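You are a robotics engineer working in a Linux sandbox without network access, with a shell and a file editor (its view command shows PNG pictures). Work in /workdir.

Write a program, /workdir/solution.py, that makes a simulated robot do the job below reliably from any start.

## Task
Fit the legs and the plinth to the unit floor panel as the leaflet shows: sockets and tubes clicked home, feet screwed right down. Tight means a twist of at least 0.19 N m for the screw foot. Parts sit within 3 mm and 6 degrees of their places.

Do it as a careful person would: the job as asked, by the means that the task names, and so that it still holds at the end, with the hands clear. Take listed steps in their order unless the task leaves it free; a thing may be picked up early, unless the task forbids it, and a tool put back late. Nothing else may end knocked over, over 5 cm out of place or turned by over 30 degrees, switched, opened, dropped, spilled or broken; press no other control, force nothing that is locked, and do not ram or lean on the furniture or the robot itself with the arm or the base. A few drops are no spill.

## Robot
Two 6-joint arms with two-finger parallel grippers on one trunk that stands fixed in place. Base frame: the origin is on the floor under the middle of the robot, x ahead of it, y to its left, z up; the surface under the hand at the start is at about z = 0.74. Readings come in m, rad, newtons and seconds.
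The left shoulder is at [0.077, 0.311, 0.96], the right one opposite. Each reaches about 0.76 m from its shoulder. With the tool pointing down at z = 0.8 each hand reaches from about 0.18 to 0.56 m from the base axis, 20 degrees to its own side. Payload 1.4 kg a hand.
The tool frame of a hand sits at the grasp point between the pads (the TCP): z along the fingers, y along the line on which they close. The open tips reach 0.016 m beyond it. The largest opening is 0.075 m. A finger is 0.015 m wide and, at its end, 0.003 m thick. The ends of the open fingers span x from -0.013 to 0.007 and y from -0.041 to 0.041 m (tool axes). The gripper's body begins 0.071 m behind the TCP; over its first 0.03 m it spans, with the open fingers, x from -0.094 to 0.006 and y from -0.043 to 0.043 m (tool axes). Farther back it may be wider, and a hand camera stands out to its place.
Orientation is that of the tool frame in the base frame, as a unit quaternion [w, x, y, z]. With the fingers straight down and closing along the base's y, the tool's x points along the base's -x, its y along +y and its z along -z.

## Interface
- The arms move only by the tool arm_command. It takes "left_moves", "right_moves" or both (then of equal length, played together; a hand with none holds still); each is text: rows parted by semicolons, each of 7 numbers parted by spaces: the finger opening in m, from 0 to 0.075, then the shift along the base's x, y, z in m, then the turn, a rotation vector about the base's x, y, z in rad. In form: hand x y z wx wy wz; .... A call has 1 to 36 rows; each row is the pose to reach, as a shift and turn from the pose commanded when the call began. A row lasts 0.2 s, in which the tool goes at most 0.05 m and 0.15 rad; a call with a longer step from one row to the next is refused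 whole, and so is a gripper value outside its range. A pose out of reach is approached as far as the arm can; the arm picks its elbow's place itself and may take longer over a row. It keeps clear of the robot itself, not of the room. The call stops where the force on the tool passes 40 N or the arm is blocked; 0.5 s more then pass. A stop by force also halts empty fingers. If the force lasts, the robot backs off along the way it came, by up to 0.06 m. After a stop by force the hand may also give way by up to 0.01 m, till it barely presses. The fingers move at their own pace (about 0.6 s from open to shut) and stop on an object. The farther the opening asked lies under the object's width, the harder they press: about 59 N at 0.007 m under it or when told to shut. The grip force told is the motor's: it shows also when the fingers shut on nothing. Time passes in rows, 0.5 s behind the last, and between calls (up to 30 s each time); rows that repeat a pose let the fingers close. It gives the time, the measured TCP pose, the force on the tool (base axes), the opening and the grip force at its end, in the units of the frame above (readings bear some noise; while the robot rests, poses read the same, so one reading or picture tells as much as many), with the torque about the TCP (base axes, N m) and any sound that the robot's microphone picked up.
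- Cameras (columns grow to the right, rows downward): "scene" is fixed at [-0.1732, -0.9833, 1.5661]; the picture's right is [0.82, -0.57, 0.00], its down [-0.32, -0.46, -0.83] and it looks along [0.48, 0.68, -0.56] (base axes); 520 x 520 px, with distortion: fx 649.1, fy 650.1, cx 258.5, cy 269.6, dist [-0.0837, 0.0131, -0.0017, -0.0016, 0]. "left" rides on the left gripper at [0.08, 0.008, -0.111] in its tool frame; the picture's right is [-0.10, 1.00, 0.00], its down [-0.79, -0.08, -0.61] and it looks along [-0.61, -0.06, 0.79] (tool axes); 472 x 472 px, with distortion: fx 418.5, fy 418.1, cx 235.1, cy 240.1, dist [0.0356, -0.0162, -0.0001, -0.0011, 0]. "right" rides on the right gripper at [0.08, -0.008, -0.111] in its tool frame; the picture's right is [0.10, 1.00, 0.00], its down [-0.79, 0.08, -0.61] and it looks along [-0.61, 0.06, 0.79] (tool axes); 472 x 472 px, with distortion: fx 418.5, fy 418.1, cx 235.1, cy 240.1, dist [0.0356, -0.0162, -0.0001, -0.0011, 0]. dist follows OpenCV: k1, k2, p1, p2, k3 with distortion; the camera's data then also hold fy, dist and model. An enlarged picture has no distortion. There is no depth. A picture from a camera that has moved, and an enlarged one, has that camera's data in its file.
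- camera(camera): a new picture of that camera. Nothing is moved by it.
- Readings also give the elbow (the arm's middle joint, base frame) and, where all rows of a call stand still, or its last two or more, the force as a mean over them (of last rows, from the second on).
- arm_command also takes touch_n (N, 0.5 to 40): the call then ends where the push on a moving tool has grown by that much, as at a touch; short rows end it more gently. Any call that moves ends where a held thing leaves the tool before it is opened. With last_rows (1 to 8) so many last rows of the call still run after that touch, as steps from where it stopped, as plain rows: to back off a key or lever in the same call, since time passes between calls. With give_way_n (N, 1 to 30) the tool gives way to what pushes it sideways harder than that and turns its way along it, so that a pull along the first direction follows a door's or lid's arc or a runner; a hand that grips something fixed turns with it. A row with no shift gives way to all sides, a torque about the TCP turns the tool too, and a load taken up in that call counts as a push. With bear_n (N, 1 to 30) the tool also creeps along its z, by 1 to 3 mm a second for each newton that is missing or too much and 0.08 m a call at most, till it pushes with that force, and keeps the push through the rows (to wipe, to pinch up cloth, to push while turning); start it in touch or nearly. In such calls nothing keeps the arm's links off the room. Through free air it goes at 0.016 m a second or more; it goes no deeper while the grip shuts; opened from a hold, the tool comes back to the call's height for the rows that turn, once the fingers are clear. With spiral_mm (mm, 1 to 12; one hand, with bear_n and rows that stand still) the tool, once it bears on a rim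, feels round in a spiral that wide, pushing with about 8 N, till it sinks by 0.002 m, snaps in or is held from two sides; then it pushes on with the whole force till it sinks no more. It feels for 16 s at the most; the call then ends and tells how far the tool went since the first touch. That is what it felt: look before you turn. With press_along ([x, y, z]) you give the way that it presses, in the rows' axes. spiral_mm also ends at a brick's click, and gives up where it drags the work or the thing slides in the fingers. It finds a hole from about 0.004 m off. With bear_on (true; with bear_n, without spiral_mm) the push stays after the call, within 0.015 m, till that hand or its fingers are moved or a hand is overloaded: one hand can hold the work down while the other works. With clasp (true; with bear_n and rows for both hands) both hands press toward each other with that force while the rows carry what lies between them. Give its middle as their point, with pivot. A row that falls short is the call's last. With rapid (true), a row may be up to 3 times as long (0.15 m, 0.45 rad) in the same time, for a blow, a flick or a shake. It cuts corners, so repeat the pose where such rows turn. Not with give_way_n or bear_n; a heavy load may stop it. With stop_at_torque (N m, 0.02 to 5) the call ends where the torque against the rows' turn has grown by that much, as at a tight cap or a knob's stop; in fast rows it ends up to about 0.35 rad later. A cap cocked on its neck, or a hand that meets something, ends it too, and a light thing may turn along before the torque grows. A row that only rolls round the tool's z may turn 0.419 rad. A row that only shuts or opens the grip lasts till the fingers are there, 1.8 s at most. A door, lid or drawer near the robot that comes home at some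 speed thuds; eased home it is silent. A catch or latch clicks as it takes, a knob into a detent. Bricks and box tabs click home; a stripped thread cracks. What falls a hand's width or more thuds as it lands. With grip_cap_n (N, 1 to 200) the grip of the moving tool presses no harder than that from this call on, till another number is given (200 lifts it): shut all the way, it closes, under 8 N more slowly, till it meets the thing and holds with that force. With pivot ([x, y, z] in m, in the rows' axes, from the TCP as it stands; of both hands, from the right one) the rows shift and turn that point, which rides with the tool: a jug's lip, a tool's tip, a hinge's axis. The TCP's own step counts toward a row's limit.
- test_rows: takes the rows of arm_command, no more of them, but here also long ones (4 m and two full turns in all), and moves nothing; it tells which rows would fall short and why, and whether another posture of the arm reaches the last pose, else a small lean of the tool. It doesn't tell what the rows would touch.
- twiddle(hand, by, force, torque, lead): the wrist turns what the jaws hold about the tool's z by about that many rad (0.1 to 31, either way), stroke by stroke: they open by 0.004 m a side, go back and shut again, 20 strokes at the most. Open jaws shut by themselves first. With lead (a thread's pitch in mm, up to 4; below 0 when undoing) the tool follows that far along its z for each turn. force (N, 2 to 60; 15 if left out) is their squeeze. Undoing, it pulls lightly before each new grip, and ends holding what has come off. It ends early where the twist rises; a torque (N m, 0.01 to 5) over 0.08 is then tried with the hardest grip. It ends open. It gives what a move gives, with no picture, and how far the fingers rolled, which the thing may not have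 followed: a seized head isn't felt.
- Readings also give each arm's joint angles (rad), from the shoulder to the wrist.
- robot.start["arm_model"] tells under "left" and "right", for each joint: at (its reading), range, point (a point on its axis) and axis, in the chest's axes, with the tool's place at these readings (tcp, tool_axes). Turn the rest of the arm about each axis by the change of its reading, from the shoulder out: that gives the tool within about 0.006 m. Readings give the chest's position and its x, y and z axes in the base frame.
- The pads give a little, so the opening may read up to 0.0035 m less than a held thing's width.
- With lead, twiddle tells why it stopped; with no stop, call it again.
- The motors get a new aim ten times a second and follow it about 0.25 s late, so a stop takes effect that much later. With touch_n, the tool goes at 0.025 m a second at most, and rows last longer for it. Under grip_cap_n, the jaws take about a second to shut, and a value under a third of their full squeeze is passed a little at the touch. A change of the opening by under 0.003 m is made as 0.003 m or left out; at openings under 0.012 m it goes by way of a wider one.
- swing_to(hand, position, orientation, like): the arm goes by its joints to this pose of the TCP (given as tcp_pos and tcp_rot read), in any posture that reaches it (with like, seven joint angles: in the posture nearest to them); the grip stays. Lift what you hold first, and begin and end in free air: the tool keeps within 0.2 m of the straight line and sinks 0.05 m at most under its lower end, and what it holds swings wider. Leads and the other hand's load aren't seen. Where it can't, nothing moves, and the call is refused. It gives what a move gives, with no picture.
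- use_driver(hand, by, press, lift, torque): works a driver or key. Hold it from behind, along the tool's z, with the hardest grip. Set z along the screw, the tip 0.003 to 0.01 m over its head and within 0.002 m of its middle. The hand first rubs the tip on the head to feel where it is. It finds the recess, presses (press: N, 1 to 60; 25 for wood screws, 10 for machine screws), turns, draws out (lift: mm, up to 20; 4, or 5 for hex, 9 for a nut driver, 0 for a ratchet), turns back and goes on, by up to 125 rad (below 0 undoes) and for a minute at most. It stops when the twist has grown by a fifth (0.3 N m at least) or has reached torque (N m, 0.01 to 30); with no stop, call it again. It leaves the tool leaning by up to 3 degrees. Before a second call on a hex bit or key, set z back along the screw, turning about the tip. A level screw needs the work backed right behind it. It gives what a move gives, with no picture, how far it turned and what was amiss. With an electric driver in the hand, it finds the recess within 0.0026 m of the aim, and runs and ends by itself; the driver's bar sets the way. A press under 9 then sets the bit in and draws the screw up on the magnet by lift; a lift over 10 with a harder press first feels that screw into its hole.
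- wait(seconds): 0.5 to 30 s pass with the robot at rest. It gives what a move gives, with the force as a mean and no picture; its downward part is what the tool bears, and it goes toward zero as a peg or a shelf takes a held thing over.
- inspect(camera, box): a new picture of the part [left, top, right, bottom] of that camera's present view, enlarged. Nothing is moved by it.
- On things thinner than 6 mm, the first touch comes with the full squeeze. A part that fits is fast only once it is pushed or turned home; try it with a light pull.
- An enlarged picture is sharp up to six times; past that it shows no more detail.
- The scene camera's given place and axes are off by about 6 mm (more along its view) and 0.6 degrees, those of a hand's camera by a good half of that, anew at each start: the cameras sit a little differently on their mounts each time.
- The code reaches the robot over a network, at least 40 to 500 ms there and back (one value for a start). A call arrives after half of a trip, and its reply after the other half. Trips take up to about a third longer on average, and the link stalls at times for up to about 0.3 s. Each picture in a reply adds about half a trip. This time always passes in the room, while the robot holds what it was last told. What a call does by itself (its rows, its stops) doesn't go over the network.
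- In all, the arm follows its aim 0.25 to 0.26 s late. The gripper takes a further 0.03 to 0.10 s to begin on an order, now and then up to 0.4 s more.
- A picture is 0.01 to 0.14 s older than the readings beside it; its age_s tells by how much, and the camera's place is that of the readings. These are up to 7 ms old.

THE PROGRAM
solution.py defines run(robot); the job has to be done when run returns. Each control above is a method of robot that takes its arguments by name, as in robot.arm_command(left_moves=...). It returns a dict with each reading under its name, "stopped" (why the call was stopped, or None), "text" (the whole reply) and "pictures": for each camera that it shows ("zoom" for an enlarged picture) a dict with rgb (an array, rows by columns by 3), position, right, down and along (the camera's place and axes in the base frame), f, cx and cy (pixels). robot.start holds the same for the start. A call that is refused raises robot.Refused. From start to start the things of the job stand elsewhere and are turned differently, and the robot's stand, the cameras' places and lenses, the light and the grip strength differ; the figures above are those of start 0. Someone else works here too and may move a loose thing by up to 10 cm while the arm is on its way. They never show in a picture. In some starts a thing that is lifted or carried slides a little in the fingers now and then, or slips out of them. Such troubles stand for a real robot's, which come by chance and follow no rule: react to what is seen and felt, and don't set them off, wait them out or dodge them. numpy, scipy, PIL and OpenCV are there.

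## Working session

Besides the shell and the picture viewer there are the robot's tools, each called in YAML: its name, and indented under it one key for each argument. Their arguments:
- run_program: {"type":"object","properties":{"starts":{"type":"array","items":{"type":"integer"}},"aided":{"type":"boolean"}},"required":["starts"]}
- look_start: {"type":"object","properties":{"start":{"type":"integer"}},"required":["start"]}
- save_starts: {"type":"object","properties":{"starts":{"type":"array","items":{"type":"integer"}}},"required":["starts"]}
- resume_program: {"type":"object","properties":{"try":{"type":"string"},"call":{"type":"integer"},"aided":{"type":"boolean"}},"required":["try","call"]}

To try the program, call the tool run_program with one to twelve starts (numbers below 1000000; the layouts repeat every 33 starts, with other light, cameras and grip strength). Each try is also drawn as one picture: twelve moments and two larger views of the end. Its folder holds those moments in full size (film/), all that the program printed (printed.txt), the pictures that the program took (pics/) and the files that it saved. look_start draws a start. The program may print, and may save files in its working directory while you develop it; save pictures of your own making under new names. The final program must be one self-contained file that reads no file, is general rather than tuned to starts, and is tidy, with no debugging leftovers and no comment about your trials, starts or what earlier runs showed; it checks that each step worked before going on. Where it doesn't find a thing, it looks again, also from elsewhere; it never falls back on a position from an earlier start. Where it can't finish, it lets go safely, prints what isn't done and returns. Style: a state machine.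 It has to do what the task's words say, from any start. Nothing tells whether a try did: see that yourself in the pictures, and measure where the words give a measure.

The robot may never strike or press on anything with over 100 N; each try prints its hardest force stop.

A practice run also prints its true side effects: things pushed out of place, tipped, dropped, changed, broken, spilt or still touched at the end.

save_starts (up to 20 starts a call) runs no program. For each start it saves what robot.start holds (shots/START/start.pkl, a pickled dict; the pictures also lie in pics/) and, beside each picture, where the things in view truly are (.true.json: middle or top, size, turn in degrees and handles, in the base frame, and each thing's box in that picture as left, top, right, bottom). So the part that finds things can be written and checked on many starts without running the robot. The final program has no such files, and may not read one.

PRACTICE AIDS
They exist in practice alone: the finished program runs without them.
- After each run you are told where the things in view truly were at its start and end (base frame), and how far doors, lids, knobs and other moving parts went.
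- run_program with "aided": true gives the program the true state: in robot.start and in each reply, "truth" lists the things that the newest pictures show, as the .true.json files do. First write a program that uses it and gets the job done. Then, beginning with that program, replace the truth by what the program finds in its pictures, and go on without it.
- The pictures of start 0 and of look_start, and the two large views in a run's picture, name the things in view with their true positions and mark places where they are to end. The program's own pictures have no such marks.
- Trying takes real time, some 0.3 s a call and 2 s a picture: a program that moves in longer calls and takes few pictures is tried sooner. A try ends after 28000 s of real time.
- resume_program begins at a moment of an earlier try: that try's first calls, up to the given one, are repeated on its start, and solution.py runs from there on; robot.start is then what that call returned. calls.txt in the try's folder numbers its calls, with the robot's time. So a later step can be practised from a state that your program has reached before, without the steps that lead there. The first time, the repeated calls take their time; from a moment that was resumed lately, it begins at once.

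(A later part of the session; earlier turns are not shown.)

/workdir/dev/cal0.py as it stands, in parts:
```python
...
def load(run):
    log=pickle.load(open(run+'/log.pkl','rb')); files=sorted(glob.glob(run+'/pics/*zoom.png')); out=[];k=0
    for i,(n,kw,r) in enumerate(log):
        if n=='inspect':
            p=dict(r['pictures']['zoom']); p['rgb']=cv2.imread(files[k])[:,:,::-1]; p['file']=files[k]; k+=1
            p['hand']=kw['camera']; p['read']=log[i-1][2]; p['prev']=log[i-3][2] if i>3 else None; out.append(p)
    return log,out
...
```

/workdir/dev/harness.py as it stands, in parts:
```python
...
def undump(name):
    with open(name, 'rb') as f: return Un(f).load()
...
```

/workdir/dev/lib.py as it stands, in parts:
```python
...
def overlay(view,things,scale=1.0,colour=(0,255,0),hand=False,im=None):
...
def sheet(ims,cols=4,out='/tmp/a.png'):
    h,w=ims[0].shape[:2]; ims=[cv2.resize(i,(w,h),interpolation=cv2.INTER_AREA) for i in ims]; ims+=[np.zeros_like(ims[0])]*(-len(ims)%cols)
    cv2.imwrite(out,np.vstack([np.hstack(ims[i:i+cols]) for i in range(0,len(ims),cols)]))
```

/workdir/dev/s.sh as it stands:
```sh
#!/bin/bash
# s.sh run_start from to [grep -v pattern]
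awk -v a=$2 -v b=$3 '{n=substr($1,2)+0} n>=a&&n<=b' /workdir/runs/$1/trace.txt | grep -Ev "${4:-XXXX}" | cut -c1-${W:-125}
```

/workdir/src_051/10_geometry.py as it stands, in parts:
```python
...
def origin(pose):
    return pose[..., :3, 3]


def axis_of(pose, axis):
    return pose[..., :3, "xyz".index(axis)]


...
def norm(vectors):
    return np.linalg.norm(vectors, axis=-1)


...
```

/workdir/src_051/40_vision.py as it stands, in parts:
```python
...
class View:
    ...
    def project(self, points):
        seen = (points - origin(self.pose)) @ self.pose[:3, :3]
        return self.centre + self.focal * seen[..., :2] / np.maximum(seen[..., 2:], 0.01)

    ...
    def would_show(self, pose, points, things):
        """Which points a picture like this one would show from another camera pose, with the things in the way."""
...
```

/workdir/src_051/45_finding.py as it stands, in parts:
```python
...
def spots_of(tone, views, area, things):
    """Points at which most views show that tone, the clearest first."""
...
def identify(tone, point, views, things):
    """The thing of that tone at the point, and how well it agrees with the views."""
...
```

```bash
cd /workdir; W=170 dev/s.sh 051_start64 1218 1440 | head -110; sed -n 860,890p runs/051_start64/trace.txt | cut -c1-170
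```

```text
[1218 2474s]   TRUE screw foot [ 0.5 -2.3  0.2] yaw 78 tilt 0 panel [0.552, -0.103] -92.0000
[1218 2474s] MOVE foot 2 right [ 0.75 -0.43  0.76] 0 tilt 66 ('rest', array([ 0.43, -0.35,  0.75]), 59) 11.3000
[1220 2504s]   relocate foot [-2.  1. -0. -6. -5. -0.] 88 1.0000
[1227 2516s]   reach [-2.7  1.5 -7.7  5.6 12.3  3.1]
[1235 2528s]   reach [ -4.5   1.4 -10.5   1.7   5.4  -1.6]
[1244 2541s]   reach [ 2.4 -1.6  4.1 -7.2 -8.3 -1. ]
[1245 2542s] SETBACK take something is in the right hand's way 
[1251 2559s]   find_panel 2 [-0.5 -0.7  0.   0.   0.   5. ] [np.float64(0.82), np.float64(0.77)]
[1280 2610s]   former [('foot', np.float64(0.59))]
[1280 2610s] survey 14 0 missing [('foot', 1)]
[1280 2610s] MOVE foot 2 right [ 0.75 -0.43  0.76] 1 tilt 66 ('rest', array([ 0.43, -0.35,  0.75]), 59) 14.6000
[1282 2638s]   relocate foot [ 2. -0. -0.  0. -2.  0.] 88 1.0000
[1290 2651s]   reach [-2.   1.1 -5.1  6.6 13.1  1.2]
[1293 2655s]   reach [ 0.   0.4 -0.7  2.8  2.9 -0.1]
[1294 2657s]   shut 0.0209 [ 0.5 -0.8  0.9  6.6  5.7 -5.2] [-4.2  1.3  1.9]
[1295 2660s]   ! arm_command stopped in row 3 (right hand): the held thing left the tool; the commanded pose is now the measured one | stopped in row 3 (right hand): the 
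[1295 2660s] SETBACK take a part slipped out of the right hand 
[1300 2674s]   find_panel 2 [-0.2  0.1  0.   0.   0.  -0.5] [np.float64(0.88), np.float64(0.5)]
[1328 2733s]   former []
[1328 2733s] survey 13 0 missing [('foot', 59)]
[1328 2733s] MOVE foot 2 left [0.72 0.19 0.76] 59 tilt 54 ('rest', array([0.42, 0.11, 0.75]), 59) 6.2000
[1330 2770s]   relocate foot [-5.  0.  1. -0.  2.  9.] 83 0.8500
[1336 2780s]   reach [-0.8 -2.  -1.6 -2.8  0.2 -5.5]
[1337 2782s]   shut 0.0531 [-1.4 -2.  -2.3 -2.6  2.2 -5.5] [ 0.8  0.  -0.3]
[1340 2785s]   in hand [-1.4 -0.4 -2.1  4.  -2.1 -8.2] 83 0.9900
[1342 2792s]   in hand [ 0.1  0.2 -0.1  3.2 -2.3  0.6] 77 0.9200
[1344 2797s]   down [-1.1  4.5 -0.1 27.8  1.7 -1.1] [-1.3  2.7  4. ]
[1347 2801s] MOVE foot 2 left [0.42 0.13 0.76] 59 tilt 34 final 1.7000
[1349 2807s]   relocate foot [   3.    3.    2.   35.  -15. -234.] 84 0.9900
[1349 2807s] MOVE foot 2 left [0.43 0.13 0.76] 57 tilt 33 final 1.8000
[1351 2811s]   relocate foot [-3.  0.  1.  0.  1.  5.] 83 0.9700
[1355 2818s]   reach [-1.7  0.2 -0.9  4.6  9.5  4.4]
[1356 2819s]   shut 0.0540 [ 0.1  0.5  0.3  5.7  1.9 -0.2] [-2.6 -0.4  0.3]
[1359 2823s]   in hand [ 2.1  0.8  0.2 -4.3 -9.5 14.4] 79 0.9200
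[1359 2823s]   fitting tilt 25
[1362 2836s]   in hand [ 0.1 -0.  -0.  -0.  -1.8 -0.8] 64 0.8800
[1364 2836s]   panel [-0.6  1.7  0.8  0.2  0.   4.8] 22 0.6700
[1364 2836s]   sight side seat 157 0.7200 held 101 0.9000 [1.9 1.5 0. ] meas [-5.   6.2 -0.6] upd [-4.4  4.2  0.7] sd [0.8 2.3 1.4]
[1364 2836s]   sight own  seat 69 0.8800 held 64 0.8900 [-1.4 -1.1  0. ] meas [ 4.4 -5.6 -2.5] upd [ 0.8 -2.3  1.4] sd [0.5 0.6 0.5]
[1365 2839s]   hover [-1.2 -0. ] [ 1.  -1.1  1.1 -1.1 -0.8 -1.1]
[1368 2841s]   panel [-0.7  1.8  0.9  0.2  0.   4. ] 22 0.6700
[1368 2841s]   sight side seat 171 0.7300 held 55 0.9300 [0.5 0.4 0. ] meas [ 0.8  3.5 -2.6] upd [ 0.9 -0.1 -0.3] sd [0.5 0.6 0.5]
[1368 2841s]   peck aim [-0.9  0.1] at [ 1.1 -0.4] sunk 5.1000 [-1.8  0.5  1.2]
[1370 2850s]   lowered -0.4000 [ 3.  -3.7  8.6]
[1374 2854s]   TRUE screw foot [-0.5  1.3  0.2] yaw -55 tilt 0 panel [0.551, -0.102] -92.0000
[1374 2854s]   strokes right 110 tilt 30
[1377 2864s]   foot [-1.9 -0.1  4.   4.4  0.1  0. ] 87 0.8300
[1379 2869s]   reach [-0.   1.2  0.4 -3.2 -1.9  0.7]
[1381 2876s]   stroke 103 of 0 False [ 0.07 -0.02  0.12] [-0.7  1.1 -0.9]
[1386 2890s]   stroke 104 of 103 False [0.03 0.02 0.13] [-0.9  1.2 -0.9]
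[1390 2903s]   stroke 103 of 207 False [-0.01 -0.02  0.12] [1.9 1.3 1. ]
[1394 2916s]   stroke 104 of 310 False [-0.04  0.04  0.14] [-0.1  1.2  0.1]
[1398 2928s]   stroke 103 of 414 False [-0.01  0.01  0.13] [ 0.1  1.5 -1.3]
[1402 2942s]   stroke 104 of 517 False [0.02 0.   0.16] [ 0.7  1.3 -0.8]
[1406 2955s]   stroke 104 of 621 False [ 0.05 -0.01  0.14] [-0.7  0.8  0.1]
[1410 2968s]   stroke 103 of 724 False [ 0.04 -0.07  0.13] [ 0.   1.2 -0.9]
[1414 2981s]   stroke 103 of 828 False [0.   0.01 0.1 ] [-1.1  1.7  0.4]
[1418 2993s]   stroke 103 of 931 False [-0.01  0.02  0.12] [-0.4  0.9 -0.1]
[1422 3004s]   stroke 12 of 1034 False [0.06 0.03 0.08] [-1.5  1.7 -0.4]
[1423 3006s]   stroke 23 of 1034 False [0.05 0.04 0.12] [-1.8  2.  -0.8]
[1424 3009s]   stroke 34 of 1034 False [0.01 0.09 0.27] [-1.8  0.9 -1.9]
[1425 3010s]   check [0.02 0.03 0.3 ] 34.8000 False
[1426 3012s]   check [-0.01  0.06  0.34] 36.4000 False
[1427 3014s]   check [0.02 0.1  0.29] 37.5000 False
[1428 3015s]   check [0.03 0.1  0.3 ] 39.0000 False
[1429 3017s]   check [0.05 0.06 0.36] 40.8000 False
[1430 3018s]   check [-0.02  0.1   0.34] 42.3000 False
[1431 3020s]   check [-0.02  0.04  0.4 ] 43.0000 False
[1432 3022s]   check [0.08 0.1  0.32] 44.9000 False
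[1433 3023s]   check [-0.01  0.05  0.33] 46.4000 False
[1434 3025s]   check [0.05 0.   0.36] 47.8000 False
[1435 3026s]   check [0.06 0.07 0.34] 49.6000 False
[1436 3028s]   check [0.03 0.03 0.25] 51.2000 False
[1437 3030s]   stroke 62 of 1034 False [ 0.09 -0.03  0.28] [-5.8 -1.2 -4.5]
[1438 3032s]   check [ 0.08 -0.06  0.32] 62.8000 False
[1439 3034s]   check [ 0.1  -0.04  0.34] 64.1000 False
[1440 3035s]   check [0.11 0.   0.34] 65.7000 False
[1884 3843s]   check [ 0.13 -0.05  0.29] 77.7000 False
[1885 3844s]   check [ 0.12 -0.05  0.35] 78.8000 False
[1886 3846s]   check [ 0.16 -0.04  0.3 ] 80.5000 False
[1887 3848s]   check [ 0.09 -0.04  0.26] 81.6000 False
[1888 3849s]   check [ 0.08 -0.03  0.29] 83.1000 False
[1889 3851s]   check [0.11 0.01 0.24] 85.1000 False
[1890 3852s]   check [ 0.09 -0.07  0.27] 86.4000 False
[1891 3854s]   check [ 0.1  -0.02  0.18] 88.2000 False
[1892 3856s]   stroke 98 of 2119 False [0.07 0.02 0.38] [-5.7 -0.1 -7.6]
[1893 3858s]   check [0.05 0.02 0.4 ] 98.8000 False
[1894 3859s]   check [0.07 0.01 0.39] 100.2000 False
[1895 3861s]   check [0.14 0.01 0.33] 101.7000 False
[1896 3863s]   check [ 0.09 -0.01  0.27] 103.9000 False
[1897 3864s]   check [ 0.1  -0.01  0.28] 105.2000 False
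[1898 3866s]   check [0.1  0.01 0.32] 106.7000 False
[1899 3867s]   check [0.13 0.03 0.23] 108.4000 False
[1900 3869s]   check [0.12 0.01 0.23] 109.8000 False
[1901 3870s]   check [ 0.09 -0.01  0.22] 111.3000 False
[1902 3872s]   check [0.12 0.03 0.18] 113.5000 False
[1908 3885s] SETBACK screw the foot does not screw down 
[1913 3897s]   find_panel 2 [ 0.5 -0.8  0.   0.   0.  11.1] [np.float64(0.84), np.float64(0.79)]
[1955 3981s]   former [('plinth', np.float64(0.85)), ('foot', np.float64(0.96))]
[1955 3981s] survey 20 0 missing [('plinth', 1), ('foot', 59)]
[1955 3981s]   strokes right 120 tilt 30
[1958 3990s]   foot [-1.7 -0.1  4.1  3.7  0.   0. ] 82 0.7900
[1964 4000s]   reach [-0.5 -0.9 -1.  -6.   2.4 -1.4]
[1968 4006s] SETBACK screw the foot does not screw down 
[1975 4024s]   find_panel 3 [ 1.9  1.4  0.   0.   0.  -3.3] [np.float64(0.87), np.float64(0.82)]
[2017 4107s]   former [('plinth', np.float64(0.8)), ('foot', np.float64(0.95))]
[2017 4107s] survey 20 0 missing [('plinth', 1), ('foot', 59)]
[2017 4107s]   strokes right 100 tilt 25
```

```bash
cd /workdir; python3 - <<'P'
import pickle
L=pickle.load(open('runs/051_start64/log.pkl','rb'))
for i in (1100,1150,1160,1200,1293,1380,1385,1424,1430,1892):
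    n,kw,r=L[i]; print(i,n,{k:v for k,v in kw.items() if 'moves' not in k}, r.get('right_gripper_force'), r.get('right_gripper_width'))
P
cat src/55_grips.py; grep -n "set_jaws" src/*.py
```

```text
1100 arm_command {} 0.0 0.0745
1150 arm_command {'stop_at_torque': 0.5} 54.6 0.0531
1160 arm_command {} 0.1 0.0749
1200 arm_command {} 55.1 0.0538
1293 arm_command {'grip_cap_n': 6} 5.6 0.0209
1380 arm_command {'stop_at_torque': 0.5} 6.2 0.0538
1385 arm_command {'stop_at_torque': 0.5} 7.2 0.0544
1424 arm_command {} 5.3 0.054
1430 arm_command {} 7.5 0.0544
1892 arm_command {} 8.2 0.0542
# ---------------------------------------------------------------- grips, and the moves that bring a part to its seat

PAD = np.array([-0.003, 0.0, 0.008])
YAWS = spin("z", np.arange(0, 360, 10) * DEG)
LIFT = 0.02
HOVER = 0.008
FUSSY = 5.0
DRAG_OPENING = 0.056
GENTLE, FIRM = 6, 200
# The tilts at which a part may be left for a new grip. A foot that leans only a little rights itself.
LEANING_RESTS = {SOCKET: (30, 109), TUBE: (90,), CLIP: (), FOOT: (12, 59, 90)}


def across(heights, tilts, width):
    """Grips that close across a thing's axis at these heights: tool poses, the thing's widths, and the squeezes."""
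    heights, tilts = np.broadcast_arrays(heights, tilts)
    return shift(z=heights) @ pointing(0, tilts * DEG) @ shift(*-PAD), np.full(len(tilts), width), np.full(len(tilts), FIRM)


def by_the_rim():
    """The same for grips on both faces of a foot's plate. They reach far, as the hand can lie low on its side.

    The plate is a wedge, so the fingers go in up to the neck and squeeze gently.
    """
    tilts, rolls = grid((72, 66), (-90, 90))
    poses = shift(-0.011, 0, 0.0332) @ pointing(0, tilts * DEG) @ spin("z", rolls * DEG) @ shift(0.003, 0, -0.016)
    return poses, np.full(len(tilts), 0.02), np.full(len(tilts), GENTLE)


def grips_on(kind):
    """The grips on a kind of part, in its frame; the poses are laid out as turns about its axis by styles."""
    slight, steep, under = np.arange(-40, 61, 5), np.arange(70, 121, 10), np.arange(130, 231, 10)
    raised = 0.003 * np.minimum(np.abs(slight) / 25, 1)
    if kind is SOCKET:
        families = [across(0.0225 + raised, slight, 0.042), across(0.016, np.r_[steep, -steep, -50, -60], 0.042),
                    across(0.004, under, 0.056)]
    elif kind is TUBE:
        families = [across(*grid([0.025, 0.05, 0.075], np.arange(0, 360, 10)), 0.032)]
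    elif kind is CLIP:
        families = [across(0.0115 + raised, slight, 0.042)]
    else:
        families = [across(0.032, np.r_[slight, steep, -steep, -50, -60], 0.055), across(0.028, under, 0.055), by_the_rim()]
    poses, widths, squeezes = (np.concatenate(column) for column in zip(*families))
    return YAWS[:, None] @ poses, widths, squeezes


GRIPS = {kind: grips_on(kind) for kind in SEATS}


def opening_for(width):
    return np.minimum(width + np.minimum(0.022, 0.78 * width), OPEN)


def way_out(tools, rise):
    """The tool poses above, along the faces of the pads, and farther out, to look from."""
    up = unit(UP - axis_of(tools, "y") * tools[..., 2, 1:2])
    back = up - axis_of(tools, "z")
    risen = moved(tools, rise * up)
    return risen, moved(risen, 0.04 * back / np.maximum(norm(back), 0.1)[..., None])


def effort(arm, tools, rise, things, openings, fussy=1.0, spare=1.0):
    """How awkward it is to work at the tool poses and to come and go; infinite where there is too little to spare."""
    costs = np.full(tools.shape[:-2], np.inf)
    able = (arm.solve(tools)[1] > 0.03 * spare) & (tools[..., 2, 2] < 0)
    tools, openings = tools[able], np.broadcast_to(openings, able.shape)[able]
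    joints, room = arm.solve(np.array([tools, *way_out(tools, rise)]))
    room, balls = room.min(0), balls_of(arm, joints, openings)
    below = room_around(*balls, [thing for thing in things if thing.kind.tone == "wood"]).min(0)
    beside = np.minimum(room_around(*balls, [thing for thing in things if thing.kind.tone != "wood"], 0),
                        body_room(arm, joints, openings)).min(0)
    stretch = np.maximum(-0.72 - joints[0, :, 2], 0)
    cost = (fussy * (lean_of(tools @ spin("x", np.pi)) ** 2 + 3 * tools[:, 2, 1] ** 2) + 5 * (fussy - 1) * stretch ** 2
            + 0.1 * norm(joints[0, :, 4:]) ** 2 + 0.03 / np.maximum(room, 0.01)
            + 2 * np.maximum(1 - below / 0.008, 0) ** 2 + 2 * np.maximum(1 - beside / 0.011, 0) ** 2)
    for failed in arm.failures:
        cost += 3 * np.exp(-(norm(origin(tools - failed)) / 0.04) ** 2 - 2 * np.sum((tools - failed)[:, :3, :3] ** 2, (1, 2)))
    costs[able] = np.where((room > 0.03 * spare) & (np.minimum(below, beside) > 0.004 * spare - 0.003), cost, np.inf)
    return costs


class Station:
    """A pose at which a part is taken or left, with the effort of each grip (arms by turns by styles).

    role: "seat", "rest", "source", or "cramped source", where the fingers open only a little wider than the part and
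    may brush its neighbours. Gentle grips are a last resort, and do not serve at a seat.
    """

    def __init__(self, arms, part, things, role):
        self.pose, self.final, cramped = part.pose, role == "seat", role == "cramped source"
        rise, fussy = (SEATS[part.kind][1] + HOVER, FUSSY) if self.final else (LIFT, 1.0)
        grips, widths, squeezes = GRIPS[part.kind]
        self.openings = widths + 0.011 if cramped else opening_for(widths)
        self.taking = np.where(squeezes == FIRM, 0, np.inf if self.final else 1.5) + [
            effort(arm, part.pose @ grips, rise, things + [part], self.openings - 0.003 * cramped, fussy, 1 - 0.7 * cramped)
            for arm in arms]
        self.leaving = self.taking if part.kind is CLIP else self.taking.min(1, keepdims=True) + lean_of(part.pose)


class Move:
    """The easiest way to bring a part from one station to another in one grip."""

    def __init__(self, arms, part, start, end):
        costs = start.taking + end.leaving
        hand, turn, style = np.unravel_index(np.argmin(costs), costs.shape)
        grips, widths, squeezes = GRIPS[part.kind]
        self.grip, self.width, self.squeeze, self.opening = grips[turn, style], widths[style], squeezes[style], start.openings[style]
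        self.cost, self.arm, self.part, self.goal, self.final = costs.min(), arms[hand], part, end.pose, end.final


def free_spots(arms, panel, things):
    """A few places on the panel and on the table where there is room to leave a part."""
    x, y = grid(np.arange(-0.14, 0.2, 0.02), np.arange(-0.6, 0.61, 0.02))
    spots = np.c_[x + panel[0, 3], y + panel[1, 3], np.full(len(x), TABLE)]
    inward = np.min(PANEL.pieces[0].half[:2] - np.abs(place(inverse(panel), spots)[:, :2]), 1)
    spots[inward > 0.055, 2] = panel[2, 3]
    room = np.full(len(spots), 0.09)
    for thing in things:
        heights = (0.005, 0.03) if thing.kind is not PANEL else (0.012,)
        gaps = np.min([piece.distance(place(inverse(thing.pose), spots + height * UP))
                       for piece in thing.kind.pieces for height in heights], 0)
        room = np.minimum(room, np.where((thing.kind is PANEL) & (inward > 0.055), 1, gaps))
    room[norm(spots[:, None] - place(panel, HOLES)).min(1) < 0.045] = 0
    wishes = [(0.4, 0.0)] + [arm.base[:2] + (out, 0) for arm in arms for out in (0.3, 0.48)]
    best = {int(np.argmax(np.where(room > 0.04, 4 * room - norm(spots[:, :2] - wish), -9))) for wish in wishes}
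    return [spots[k] for k in sorted(best) if room[k] > 0.04]


def rests_at(kind, spots, tilts):
    """Poses in which a part may be left at the spots."""
    return [kind.resting(*spot, turn * DEG, tilt * DEG) for spot in spots for tilt in tilts
            for turn in (range(0, 360, 60) if kind is CLIP or tilt % 180 else [0])]


def plan_move(arms, parts, seat, panel, things, role):
    """The first move of the easiest way to bring one of the parts to the seat, by way of rests where need be; or None."""
    kind = parts[0].kind
    goal = Station(arms, Thing(kind, seat), things, "seat")
    starts = [Station(arms, part, [thing for thing in things if thing is not part], role) for part in parts]
    stations, onward, ways = [goal], [0.0], []
    spots = free_spots(arms, panel, things)
    for tilts, enough in (((), 0.0), ((0,), 1.8), (LEANING_RESTS[kind], 4.0)):
        if ways and ways[0][0] < goal.leaving.min() + enough:
            break
        stations += [Station(arms, Thing(kind, pose), things, "rest") for pose in rests_at(kind, spots, tilts)]
        steps = np.array([[np.min(start.taking + end.leaving) + 0.7 for end in stations] for start in stations])
        onward = np.append(0, np.full(len(stations) - 1, np.inf))
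        for _ in range(3):
            onward = np.minimum(onward, (steps + onward).min(1))
        moves = [(Move(arms, part, start, end), rest) for part, start in zip(parts, starts) for end, rest in zip(stations, onward)]
        ways = sorted(((move.cost + rest, move) for move, rest in moves if move.cost + rest < np.inf), key=lambda way: way[0])
    return ways[0][1] if ways else None


def plan_drag(arms, tubes, things):
    """The easiest way to draw a lying tube sideways with the open fingers held high, from where they can't get round it:
    the arm, and its tool poses at the start and the end; or None."""
    ways = []
    for tube, arm, sign in itertools.product(tubes, arms, (1, -1)):
        others = [thing for thing in things if thing is not tube]
        by = 0.025 * sign * np.cross(UP, axis_of(tube.pose, "z"))
        line = place(tube.pose, np.outer(np.linspace(0, 0.1, 11), UP))
        before, after = (room_around(line + share * by, 0.0, others, 0)[()] for share in (0, 1))
        if lean_of(tube.pose) > 1 and after > before + 0.008:
            tilts, turns = grid(np.arange(-20, 51, 10) * DEG, (0, np.pi))
            along = np.arctan2(*axis_of(tube.pose, "z")[1::-1])
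            starts = shift(*tube.middle + 0.017 * UP) @ pointing(along + turns, tilts) @ shift(*-PAD)
            ends = moved(starts, 1.5 * by)
            costs = sum(effort(arm, tools, LIFT, others, DRAG_OPENING, spare=0.3) for tools in (starts, ends)) - 50 * after
            ways.append((costs.min(), arm, starts[np.argmin(costs)], ends[np.argmin(costs)]))
    best = min(ways, key=lambda way: way[0], default=(np.inf,))
    return best[1:] if best[0] < np.inf else None
src/60_rig.py:64:    def set_jaws(self, openings, **options):
src/70_handling.py:60:    rig.set_jaws({arm: 0.0}, grip_cap_n=int(move.squeeze))
src/70_handling.py:90:    rig.set_jaws({arm: opening}, grip_cap_n=FIRM)
src/75_screwing.py:74:        rig.set_jaws({arm: 0.0})
src/75_screwing.py:87:        rig.set_jaws({arm: OPEN})
src/80_plinth.py:123:    rig.set_jaws({arm: 0.0}, grip_cap_n=GENTLE)
src/80_plinth.py:312:        rig.set_jaws({arm: width * (skew_of(grips[0]) > ASKEW) for arm, (_, grips, width) in self.holds.items()}, grip_cap_n=squeeze)
src/80_plinth.py:340:        self.rig.set_jaws({arm: min(max(arm.width, 0.016) + 0.016, OPEN) for arm in self.grips}, grip_cap_n=FIRM)
```

```bash
cd /workdir; cat dev/lib.py dev/ed.py; cat src/45_finding.py; ls runs/051_start64/survey*; sed -n 1,12p runs/051_start64/trace.txt | cut -c1-400
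```

```text
import glob
for _f in sorted(glob.glob('/workdir/src/*.py'))+['/workdir/dev/harness.py']: exec(compile(open(_f).read(),_f,'exec'))
def overlay(view,things,scale=1.0,colour=(0,255,0),hand=False,im=None):
    if im is None: im=cv2.resize(view.rgb[:,:,::-1],None,fx=scale,fy=scale,interpolation=cv2.INTER_CUBIC).copy()
    for t in things:
        if t.kind.tone is None or (t.middle-origin(view.pose))@axis_of(view.pose,'z')<.03: continue
        X,n,_=view.outline(t.kind,t.pose)
        if len(X):
            for u in (view.project(place(t.pose,X))+.5)*scale-.5:
                if np.abs(u).max()<5000: cv2.circle(im,tuple(np.round(u*4).astype(int).tolist()),3,colour,-1,cv2.LINE_AA,2)
    if hand:
        for c in cv2.findContours(view.hidden(margin=0),cv2.RETR_LIST,cv2.CHAIN_APPROX_SIMPLE)[0]: cv2.polylines(im,[((c+.5)*scale).astype(np.int32)],True,(0,0,255),1)
    return im
def sheet(ims,cols=4,out='/tmp/a.png'):
    h,w=ims[0].shape[:2]; ims=[cv2.resize(i,(w,h),interpolation=cv2.INTER_AREA) for i in ims]; ims+=[np.zeros_like(ims[0])]*(-len(ims)%cols)
    cv2.imwrite(out,np.vstack([np.hstack(ims[i:i+cols]) for i in range(0,len(ims),cols)]))
def sub(f,a,b):
    f='/workdir/src/'+f if '/' not in f else f
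    s=open(f).read(); assert s.count(a)==1,(f,s.count(a),a); open(f,'w').write(s.replace(a,b))
def cut(f,a,b,new):
    f='/workdir/src/'+f if '/' not in f else f
    s=open(f).read(); i=s.index(a); j=s.index(b,i) if b else len(s); open(f,'w').write(s[:i]+new+s[j:])
# ---------------------------------------------------------------- finding the loose things

SEARCHES = {"navy": (0.007, (0.06,), [PLINTH]), "black": (0.0025, (0.018, 0.07), [SOCKET, TUBE, FOOT]),
            "grey": (0.002, (0.011,), [CLIP])}
CLIP_HOLE = Kind("hole", None, [Drum(15, 14, 16)])


def find_boards(views, area, panel):
    """The wooden holders beside the panel, as boxes."""
    table = Map(0.004, TABLE + 0.02, *area)
    beside = PANEL.pieces[0].distance(place(inverse(panel), table.points)) > 0.008
    wood = cv2.morphologyEx((beside & (table.wood(views) > 0.2)).astype(np.uint8), cv2.MORPH_OPEN, np.ones((3, 3)))
    boards = []
    for contour in cv2.findContours(wood, cv2.RETR_EXTERNAL, cv2.CHAIN_APPROX_SIMPLE)[0]:
        (column, row), (wide, long), angle = cv2.minAreaRect(contour)
        x, y = 500 * table.cell * (np.array([long, wide]) + 1)
        pose = shift(table.xs[0] + row * table.cell, table.ys[0] + column * table.cell, TABLE + 0.022) @ spin("z", -angle * DEG)
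        if x * y > 400 and max(x, y) < 120 and pose[0, 3] < panel[0, 3] + 0.28:
            if min(x, y) > 55:
                boards.append(Thing(HOLDER, Fit(views, HOLDER, pose, [0.005, 0.005, 0, 0, 0, 0.03], (10, 6, 4, 3)).pose))
            else:
                boards.append(Thing(Kind("stand", "wood", [Piece((-x, x), (-y, y), (-22, 11))]), pose))
    return boards


def past_edge(board, point):
    """How far outside the board's top the point lies, seen from above."""
    return np.max(np.abs(place(inverse(board.pose), point[None])[0, :2]) - board.kind.pieces[0].half[:2])


def in_front(things, view, point):
    """The things that may hide the point in the view or be taken for what stands there."""
    eye = origin(view.pose)
    before = point + (eye - point) * 0.03 / max(eye[2] - TABLE, 0.03)
    return [thing for thing in things if thing.kind.tone in ("black", "grey") or thing.kind is PLATFORM
            or thing.kind is PLINTH and norm(thing.middle - eye) < norm(point - eye) + 0.05
            or thing.kind.tone == "wood" and 0.015 < past_edge(thing, point) and past_edge(thing, before) < 0.015]


def spots_of(tone, views, area, things):
    """Points at which most views show that tone, the clearest first."""
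    cell, heights, _ = SEARCHES[tone]
    spots = []
    for height in heights:
        table, total, count = Map(1.6 * cell, TABLE + height, *area), 0.0, 1.0
        for view in views:
            rgb, seen = table.lay(view, in_front(things, view, origin(view.pose)))
            weight = seen * np.minimum(0.45 / norm(table.points - origin(view.pose)), 1.3) ** 3
            total, count = total + weight * view.evidence(rgb, tone), count + weight
        votes = (total / count).astype(np.float32)
        votes = cv2.GaussianBlur(np.maximum(votes, 0), (0, 0), 3.5 if tone == "grey" else 2)
        peaks = (votes == cv2.dilate(votes, np.ones((11, 11)))) & (votes > (0.3 if tone == "black" else 0.08))
        spots += list(zip(votes[peaks], table.points[peaks]))
    return [point for _, point in sorted(spots, key=lambda spot: -spot[0])]


def best_views(views, points, things, count=5):
    """The nearest views that show most of the points, from different sides."""
    solid, middle = [thing for thing in things if thing.kind is PLINTH], points.mean(0)
    shares = [view.would_show(view.pose, points, solid).mean() for view in views]
    chosen, rays = [], []
    for share, view in sorted(zip(shares, views), key=lambda pair: norm(middle - origin(pair[1].pose)) - 0.5 * pair[0]):
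        ray = (middle - origin(view.pose)) / norm(middle - origin(view.pose))
        if len(chosen) < count and share > 0.4 and all(ray @ other < np.cos(8 * DEG) for other in rays):
            chosen, rays = chosen + [view], rays + [ray]
    return chosen


def floors_at(point, things):
    """The heights of what a thing near the point may lie on: the table, or the top of a board."""
    floors, inside = [], False
    for board in (thing for thing in things if thing.kind.tone == "wood"):
        beyond = past_edge(board, point)
        floors, inside = floors + [board.pose[2, 3]] * int(beyond < 0.01), inside or beyond < -0.02
    return floors + [TABLE] * (not inside)


def guesses(kind, point, floors):
    """The ways in which a thing of that kind may lie at the point, each as a list of its turns."""
    for floor, tilt in itertools.product(floors, kind.rests):
        turns = {PLINTH: range(-150, 30, 5), CLIP: range(0, 360, 15)}.get(kind, [0])
        if tilt % 180:
            turns = range(0, 180, 12) if kind is TUBE else range(0, 360, 20)
        yield [Thing(kind, kind.resting(*point[:2], floor, turn * DEG, tilt * DEG)) for turn in turns]
        if floor > TABLE and not tilt and kind in (SOCKET, FOOT):
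            yield [Thing(kind, kind.resting(*point[:2], floor - 2 * kind.pieces[0].half[2]))]


def freedom(thing, far=0.01):
    """How far a thing that lies still may be off its pose, for a Fit."""
    turns = thing.kind.tone != "black" or 0.2 < lean_of(thing.pose) < np.pi - 0.2
    return [far, far, far / 5 * (thing.kind is not TUBE), 0.015, 0.015, 0.12 * turns]


def agreement(thing, views, things, unseen=0.0):
    """The share of a thing's outline that lies on edges in the views, each of which may be a little off.

    unseen: the share that is presumed where the views show next to nothing of it.
    """
    fits = [Fit([view], thing.kind, thing.pose, [0.004, 0.004, 0.002] + [0.01] * 3, (14, 8, 4, 3),
                in_front(things, view, thing.middle)) for view in views]
    shown = sum(fit.shown for fit in fits)
    return (sum(fit.matched for fit in fits) + unseen * max(80 - shown, 0)) / max(shown, 80)


def identify(tone, point, views, things):
    """The thing of that tone at the point, and how well it agrees with the views."""
    cell, _, kinds = SEARCHES[tone]
    views = best_views(views, point + cell * np.array(list(itertools.product((-6, 6), (-14, 0, 14), (0,)))), things)
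    patch, layers = Map(cell, point[2], point, (48 * cell,) * 2), []
    for view in views:
        rgb, seen = patch.lay(view, in_front(things, view, point))
        layers.append(np.pad(seen * view.evidence(rgb, tone), 14).astype(np.float32))
    leeway = np.ones((2 * round(0.005 / cell) + 1,) * 2)

    def matched(guess):
        scores = 0.0
        for view, layer in zip(views, layers):
            stencil = patch.shadow(view, [guess]).astype(np.float32)
            if guess.kind is CLIP:
                stencil *= 1 - patch.shadow(view, [Thing(CLIP_HOLE, guess.pose)])
            slant = (view.pose[2, 3] - point[2]) / norm(origin(view.pose) - point)
            own = slant * cv2.matchTemplate(layer, stencil, cv2.TM_CCORR)
            scores = scores + 0.2 * own + 0.8 * cv2.dilate(own, leeway)
        by = (np.array(np.unravel_index(np.argmax(scores), scores.shape)) - 14) * cell
        return scores.max(), Thing(guess.kind, moved(guess.pose, (*by, 0)))

    ranked = []
    for kind in kinds * (len(views) > 1):
        for turns in guesses(kind, point, floors_at(point, things)):
            ranked += sorted(map(matched, turns), key=lambda entry: -entry[0])[:1 + (len(kinds) == 1)]
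    ranked.sort(key=lambda entry: -entry[0])
    best = (0.0, None)
    for score, thing in ranked[:5]:
        if score > max(0.85 * ranked[0][0], 30):
            near = [other for other in things if other.kind.tone == "black" and norm(other.middle - point) < 0.2]
            reaches = (40, 30, 20, 14, 10, 6) if thing.kind is PLINTH else (10, 6)
            thing.pose = Fit(views, thing.kind, thing.pose, freedom(thing, 4 * cell), reaches, near).pose
            best = max(best, (agreement(thing, views, things) * score / ranked[0][0], thing), key=lambda b: b[0])
    return best


def overlaps(thing, things):
    points = place(thing.pose, np.array([piece.centre for piece in thing.kind.looks[0].pieces]))
    return any(piece.distance(place(inverse(other.pose), points)).min() < 0.006
               for other in things if other.kind.tone in ("black", "grey", "navy") for piece in other.kind.pieces)


def find_things(views, area, known, wanted, former, doubtful):
    """The things in an area (middle and half size) beside the known ones; wanted: at most so many of each kind.

    Of the former things, those that still show in their places are kept; one at the doubtful point must show clearly.
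    """
    found = []

    def lacking(kind):
        return wanted[kind] > sum(thing.kind is kind for thing in found)

    def admit(quality, thing, least):
        if quality > least and lacking(thing.kind) and not overlaps(thing, known + found):
            found.append(thing)

    qualities = [agreement(thing, best_views(views, place(thing.pose, thing.kind.skin), known), known, 0.4)
                 * (0.6 if doubtful is not None and norm(thing.middle - doubtful) < 0.04 else 1) for thing in former]
    say("  former", [(thing.kind.name, round(q, 2)) for q, thing in zip(qualities, former)])  # dev
    for quality, thing in zip(qualities, former):
        admit(quality, thing, 0.55)
    for tone, (_, _, kinds) in SEARCHES.items():
        for least in (0.75, 0.6, 0.3 if tone == "navy" else 0.42):
            for point in spots_of(tone, views, area, known + found)[:24] if any(map(lacking, kinds)) else ():
                if any(map(lacking, kinds)) and not overlaps(Thing(CLIP_HOLE, shift(*point - 0.015 * UP)), known + found):
                    admit(*identify(tone, point, views, known + found), least)
    for quality, thing in zip(qualities, former):
        admit(quality, thing, 0.22)
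    return found


def tell_ends(tube, views, things):
    """Votes on which end of the tube is the open one, dark inside. Returns whether its pose had to be reversed."""
    inside = 0.004 * np.column_stack(grid(range(-2, 3), range(-2, 3), [0]))
    for view, (sign, length) in itertools.product(views, ((1, 0.1), (-1, 0.0))):
        end = origin(tube.pose @ shift(z=length))
        ray = origin(view.pose) - end
        facing = sign * ray @ axis_of(tube.pose, "z") / norm(ray)
        if facing > 0.3 and view.would_show(view.pose, end[None], things)[0]:
            fit = Fit([view], TUBE, tube.pose, [0.004, 0.004, 0.002, 0.02, 0.02, 0.02], (14, 8, 4, 2))
            light = view.tones(view.sample(view.project(place(fit.pose @ shift(z=length), inside))[None]))[0]
            darkness = np.clip((0.13 - np.percentile(light, 30)) / 0.04, -0.5, 1)
            tube.vote += sign * darkness * facing / norm(ray) * (fit.share > 0.5)
    say("  ends", tube.middle.round(2), round(tube.vote, 1))  # dev
    reversed_ = tube.vote < 0
    if reversed_:
        tube.pose, tube.vote = tube.pose @ shift(z=0.1) @ spin("x", np.pi), -tube.vote
    return reversed_
runs/051_start64/survey_0338.pkl
runs/051_start64/survey_0695.pkl
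runs/051_start64/survey_0741.pkl
runs/051_start64/survey_0789.pkl
runs/051_start64/survey_0837.pkl
[75 136s] SETBACK calibrate the panel was seen too seldom 
[149 283s] SETBACK calibrate the panel was seen too seldom 
[223 416s] SETBACK calibrate the panel was seen too seldom 
[297 553s] calibrated [ 0.562 -0.12   0.758] -92 29 [1.5 3.3]
[338 634s]   former []
[338 634s]   ends [0.41 0.19 0.79] 3.8000
[338 634s]   ends [0.39 0.13 0.76] 0.9000
[338 634s]   ends [ 0.39 -0.31  0.76] 0.5000
[338 634s]   ends [ 0.39 -0.45  0.76] 3.3000
[338 634s] survey 56 1 missing [('plinth', 1), ('socket', 0), ('socket', 0), ('socket', 30), ('foot', 0), ('socket', 0), ('foot', 59), ('tube', 1), ('foot', 1), ('foot', 0), ('tube', 90), ('tube', 90), ('tube', 91), ('clip', 0)]
[338 634s] MOVE socket 0 right [ 0.52 -0.42  0.77] 0 tilt 35 final 2.5000
[341 655s]   relocate socket [ 1.  1. -1. -9.  9.  0.] 69 0.9200
```

```bash
cd /workdir; cat > /tmp/t.py <<'P'
exec(open('dev/lib.py').read())
for f in ('0338','0695'):
    views,area,things,wanted,found=undump(f'runs/051_start64/survey_{f}.pkl')
    print(area)
    p=np.array([0.41,-0.60,0.751])
    sp=spots_of('grey',views,area,things+found)
    print(len(sp),[ (i,s.round(3)) for i,s in enumerate(sp) if norm(s-p)<0.05])
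    vs=[v for v in views if v.would_show(v.pose,p[None],[])[0]]
    print(len(vs),[round(norm(origin(v.pose)-p),2) for v in vs])
    q,t=identify('grey',p,views,things+found); print(q, t and t.middle)
    if f=='0338':
        ims=[]
        for v in views:
            u=v.project(p[None])[0]
            if (p-origin(v.pose))@axis_of(v.pose,'z')>0 and -60<u.min() and u.max()<v.rgb.shape[0]+60:
                im=overlay(v,found,0.6); cv2.circle(im,tuple((u*0.6).astype(int).tolist()),25,(0,0,255),1); ims.append(im)
        sheet(ims,3)
P
python3 /tmp/t.py
```

```text
(array([ 0.632 , -0.1195]), (0.27, 0.64))
7 [(3, array([ 0.414, -0.609,  0.751])), (4, array([ 0.379, -0.6  ,  0.751]))]
5 [np.float64(0.43), np.float64(0.36), np.float64(0.5), np.float64(0.35), np.float64(0.39)]
0.7402597402597403 [ 0.4075 -0.6011  0.7492]
(array([ 0.632 , -0.1195]), (0.27, 0.64))
7 [(4, array([ 0.418, -0.606,  0.751])), (5, array([ 0.379, -0.593,  0.751]))]
4 [np.float64(0.44), np.float64(0.34), np.float64(0.46), np.float64(0.33)]
0.0 None
```

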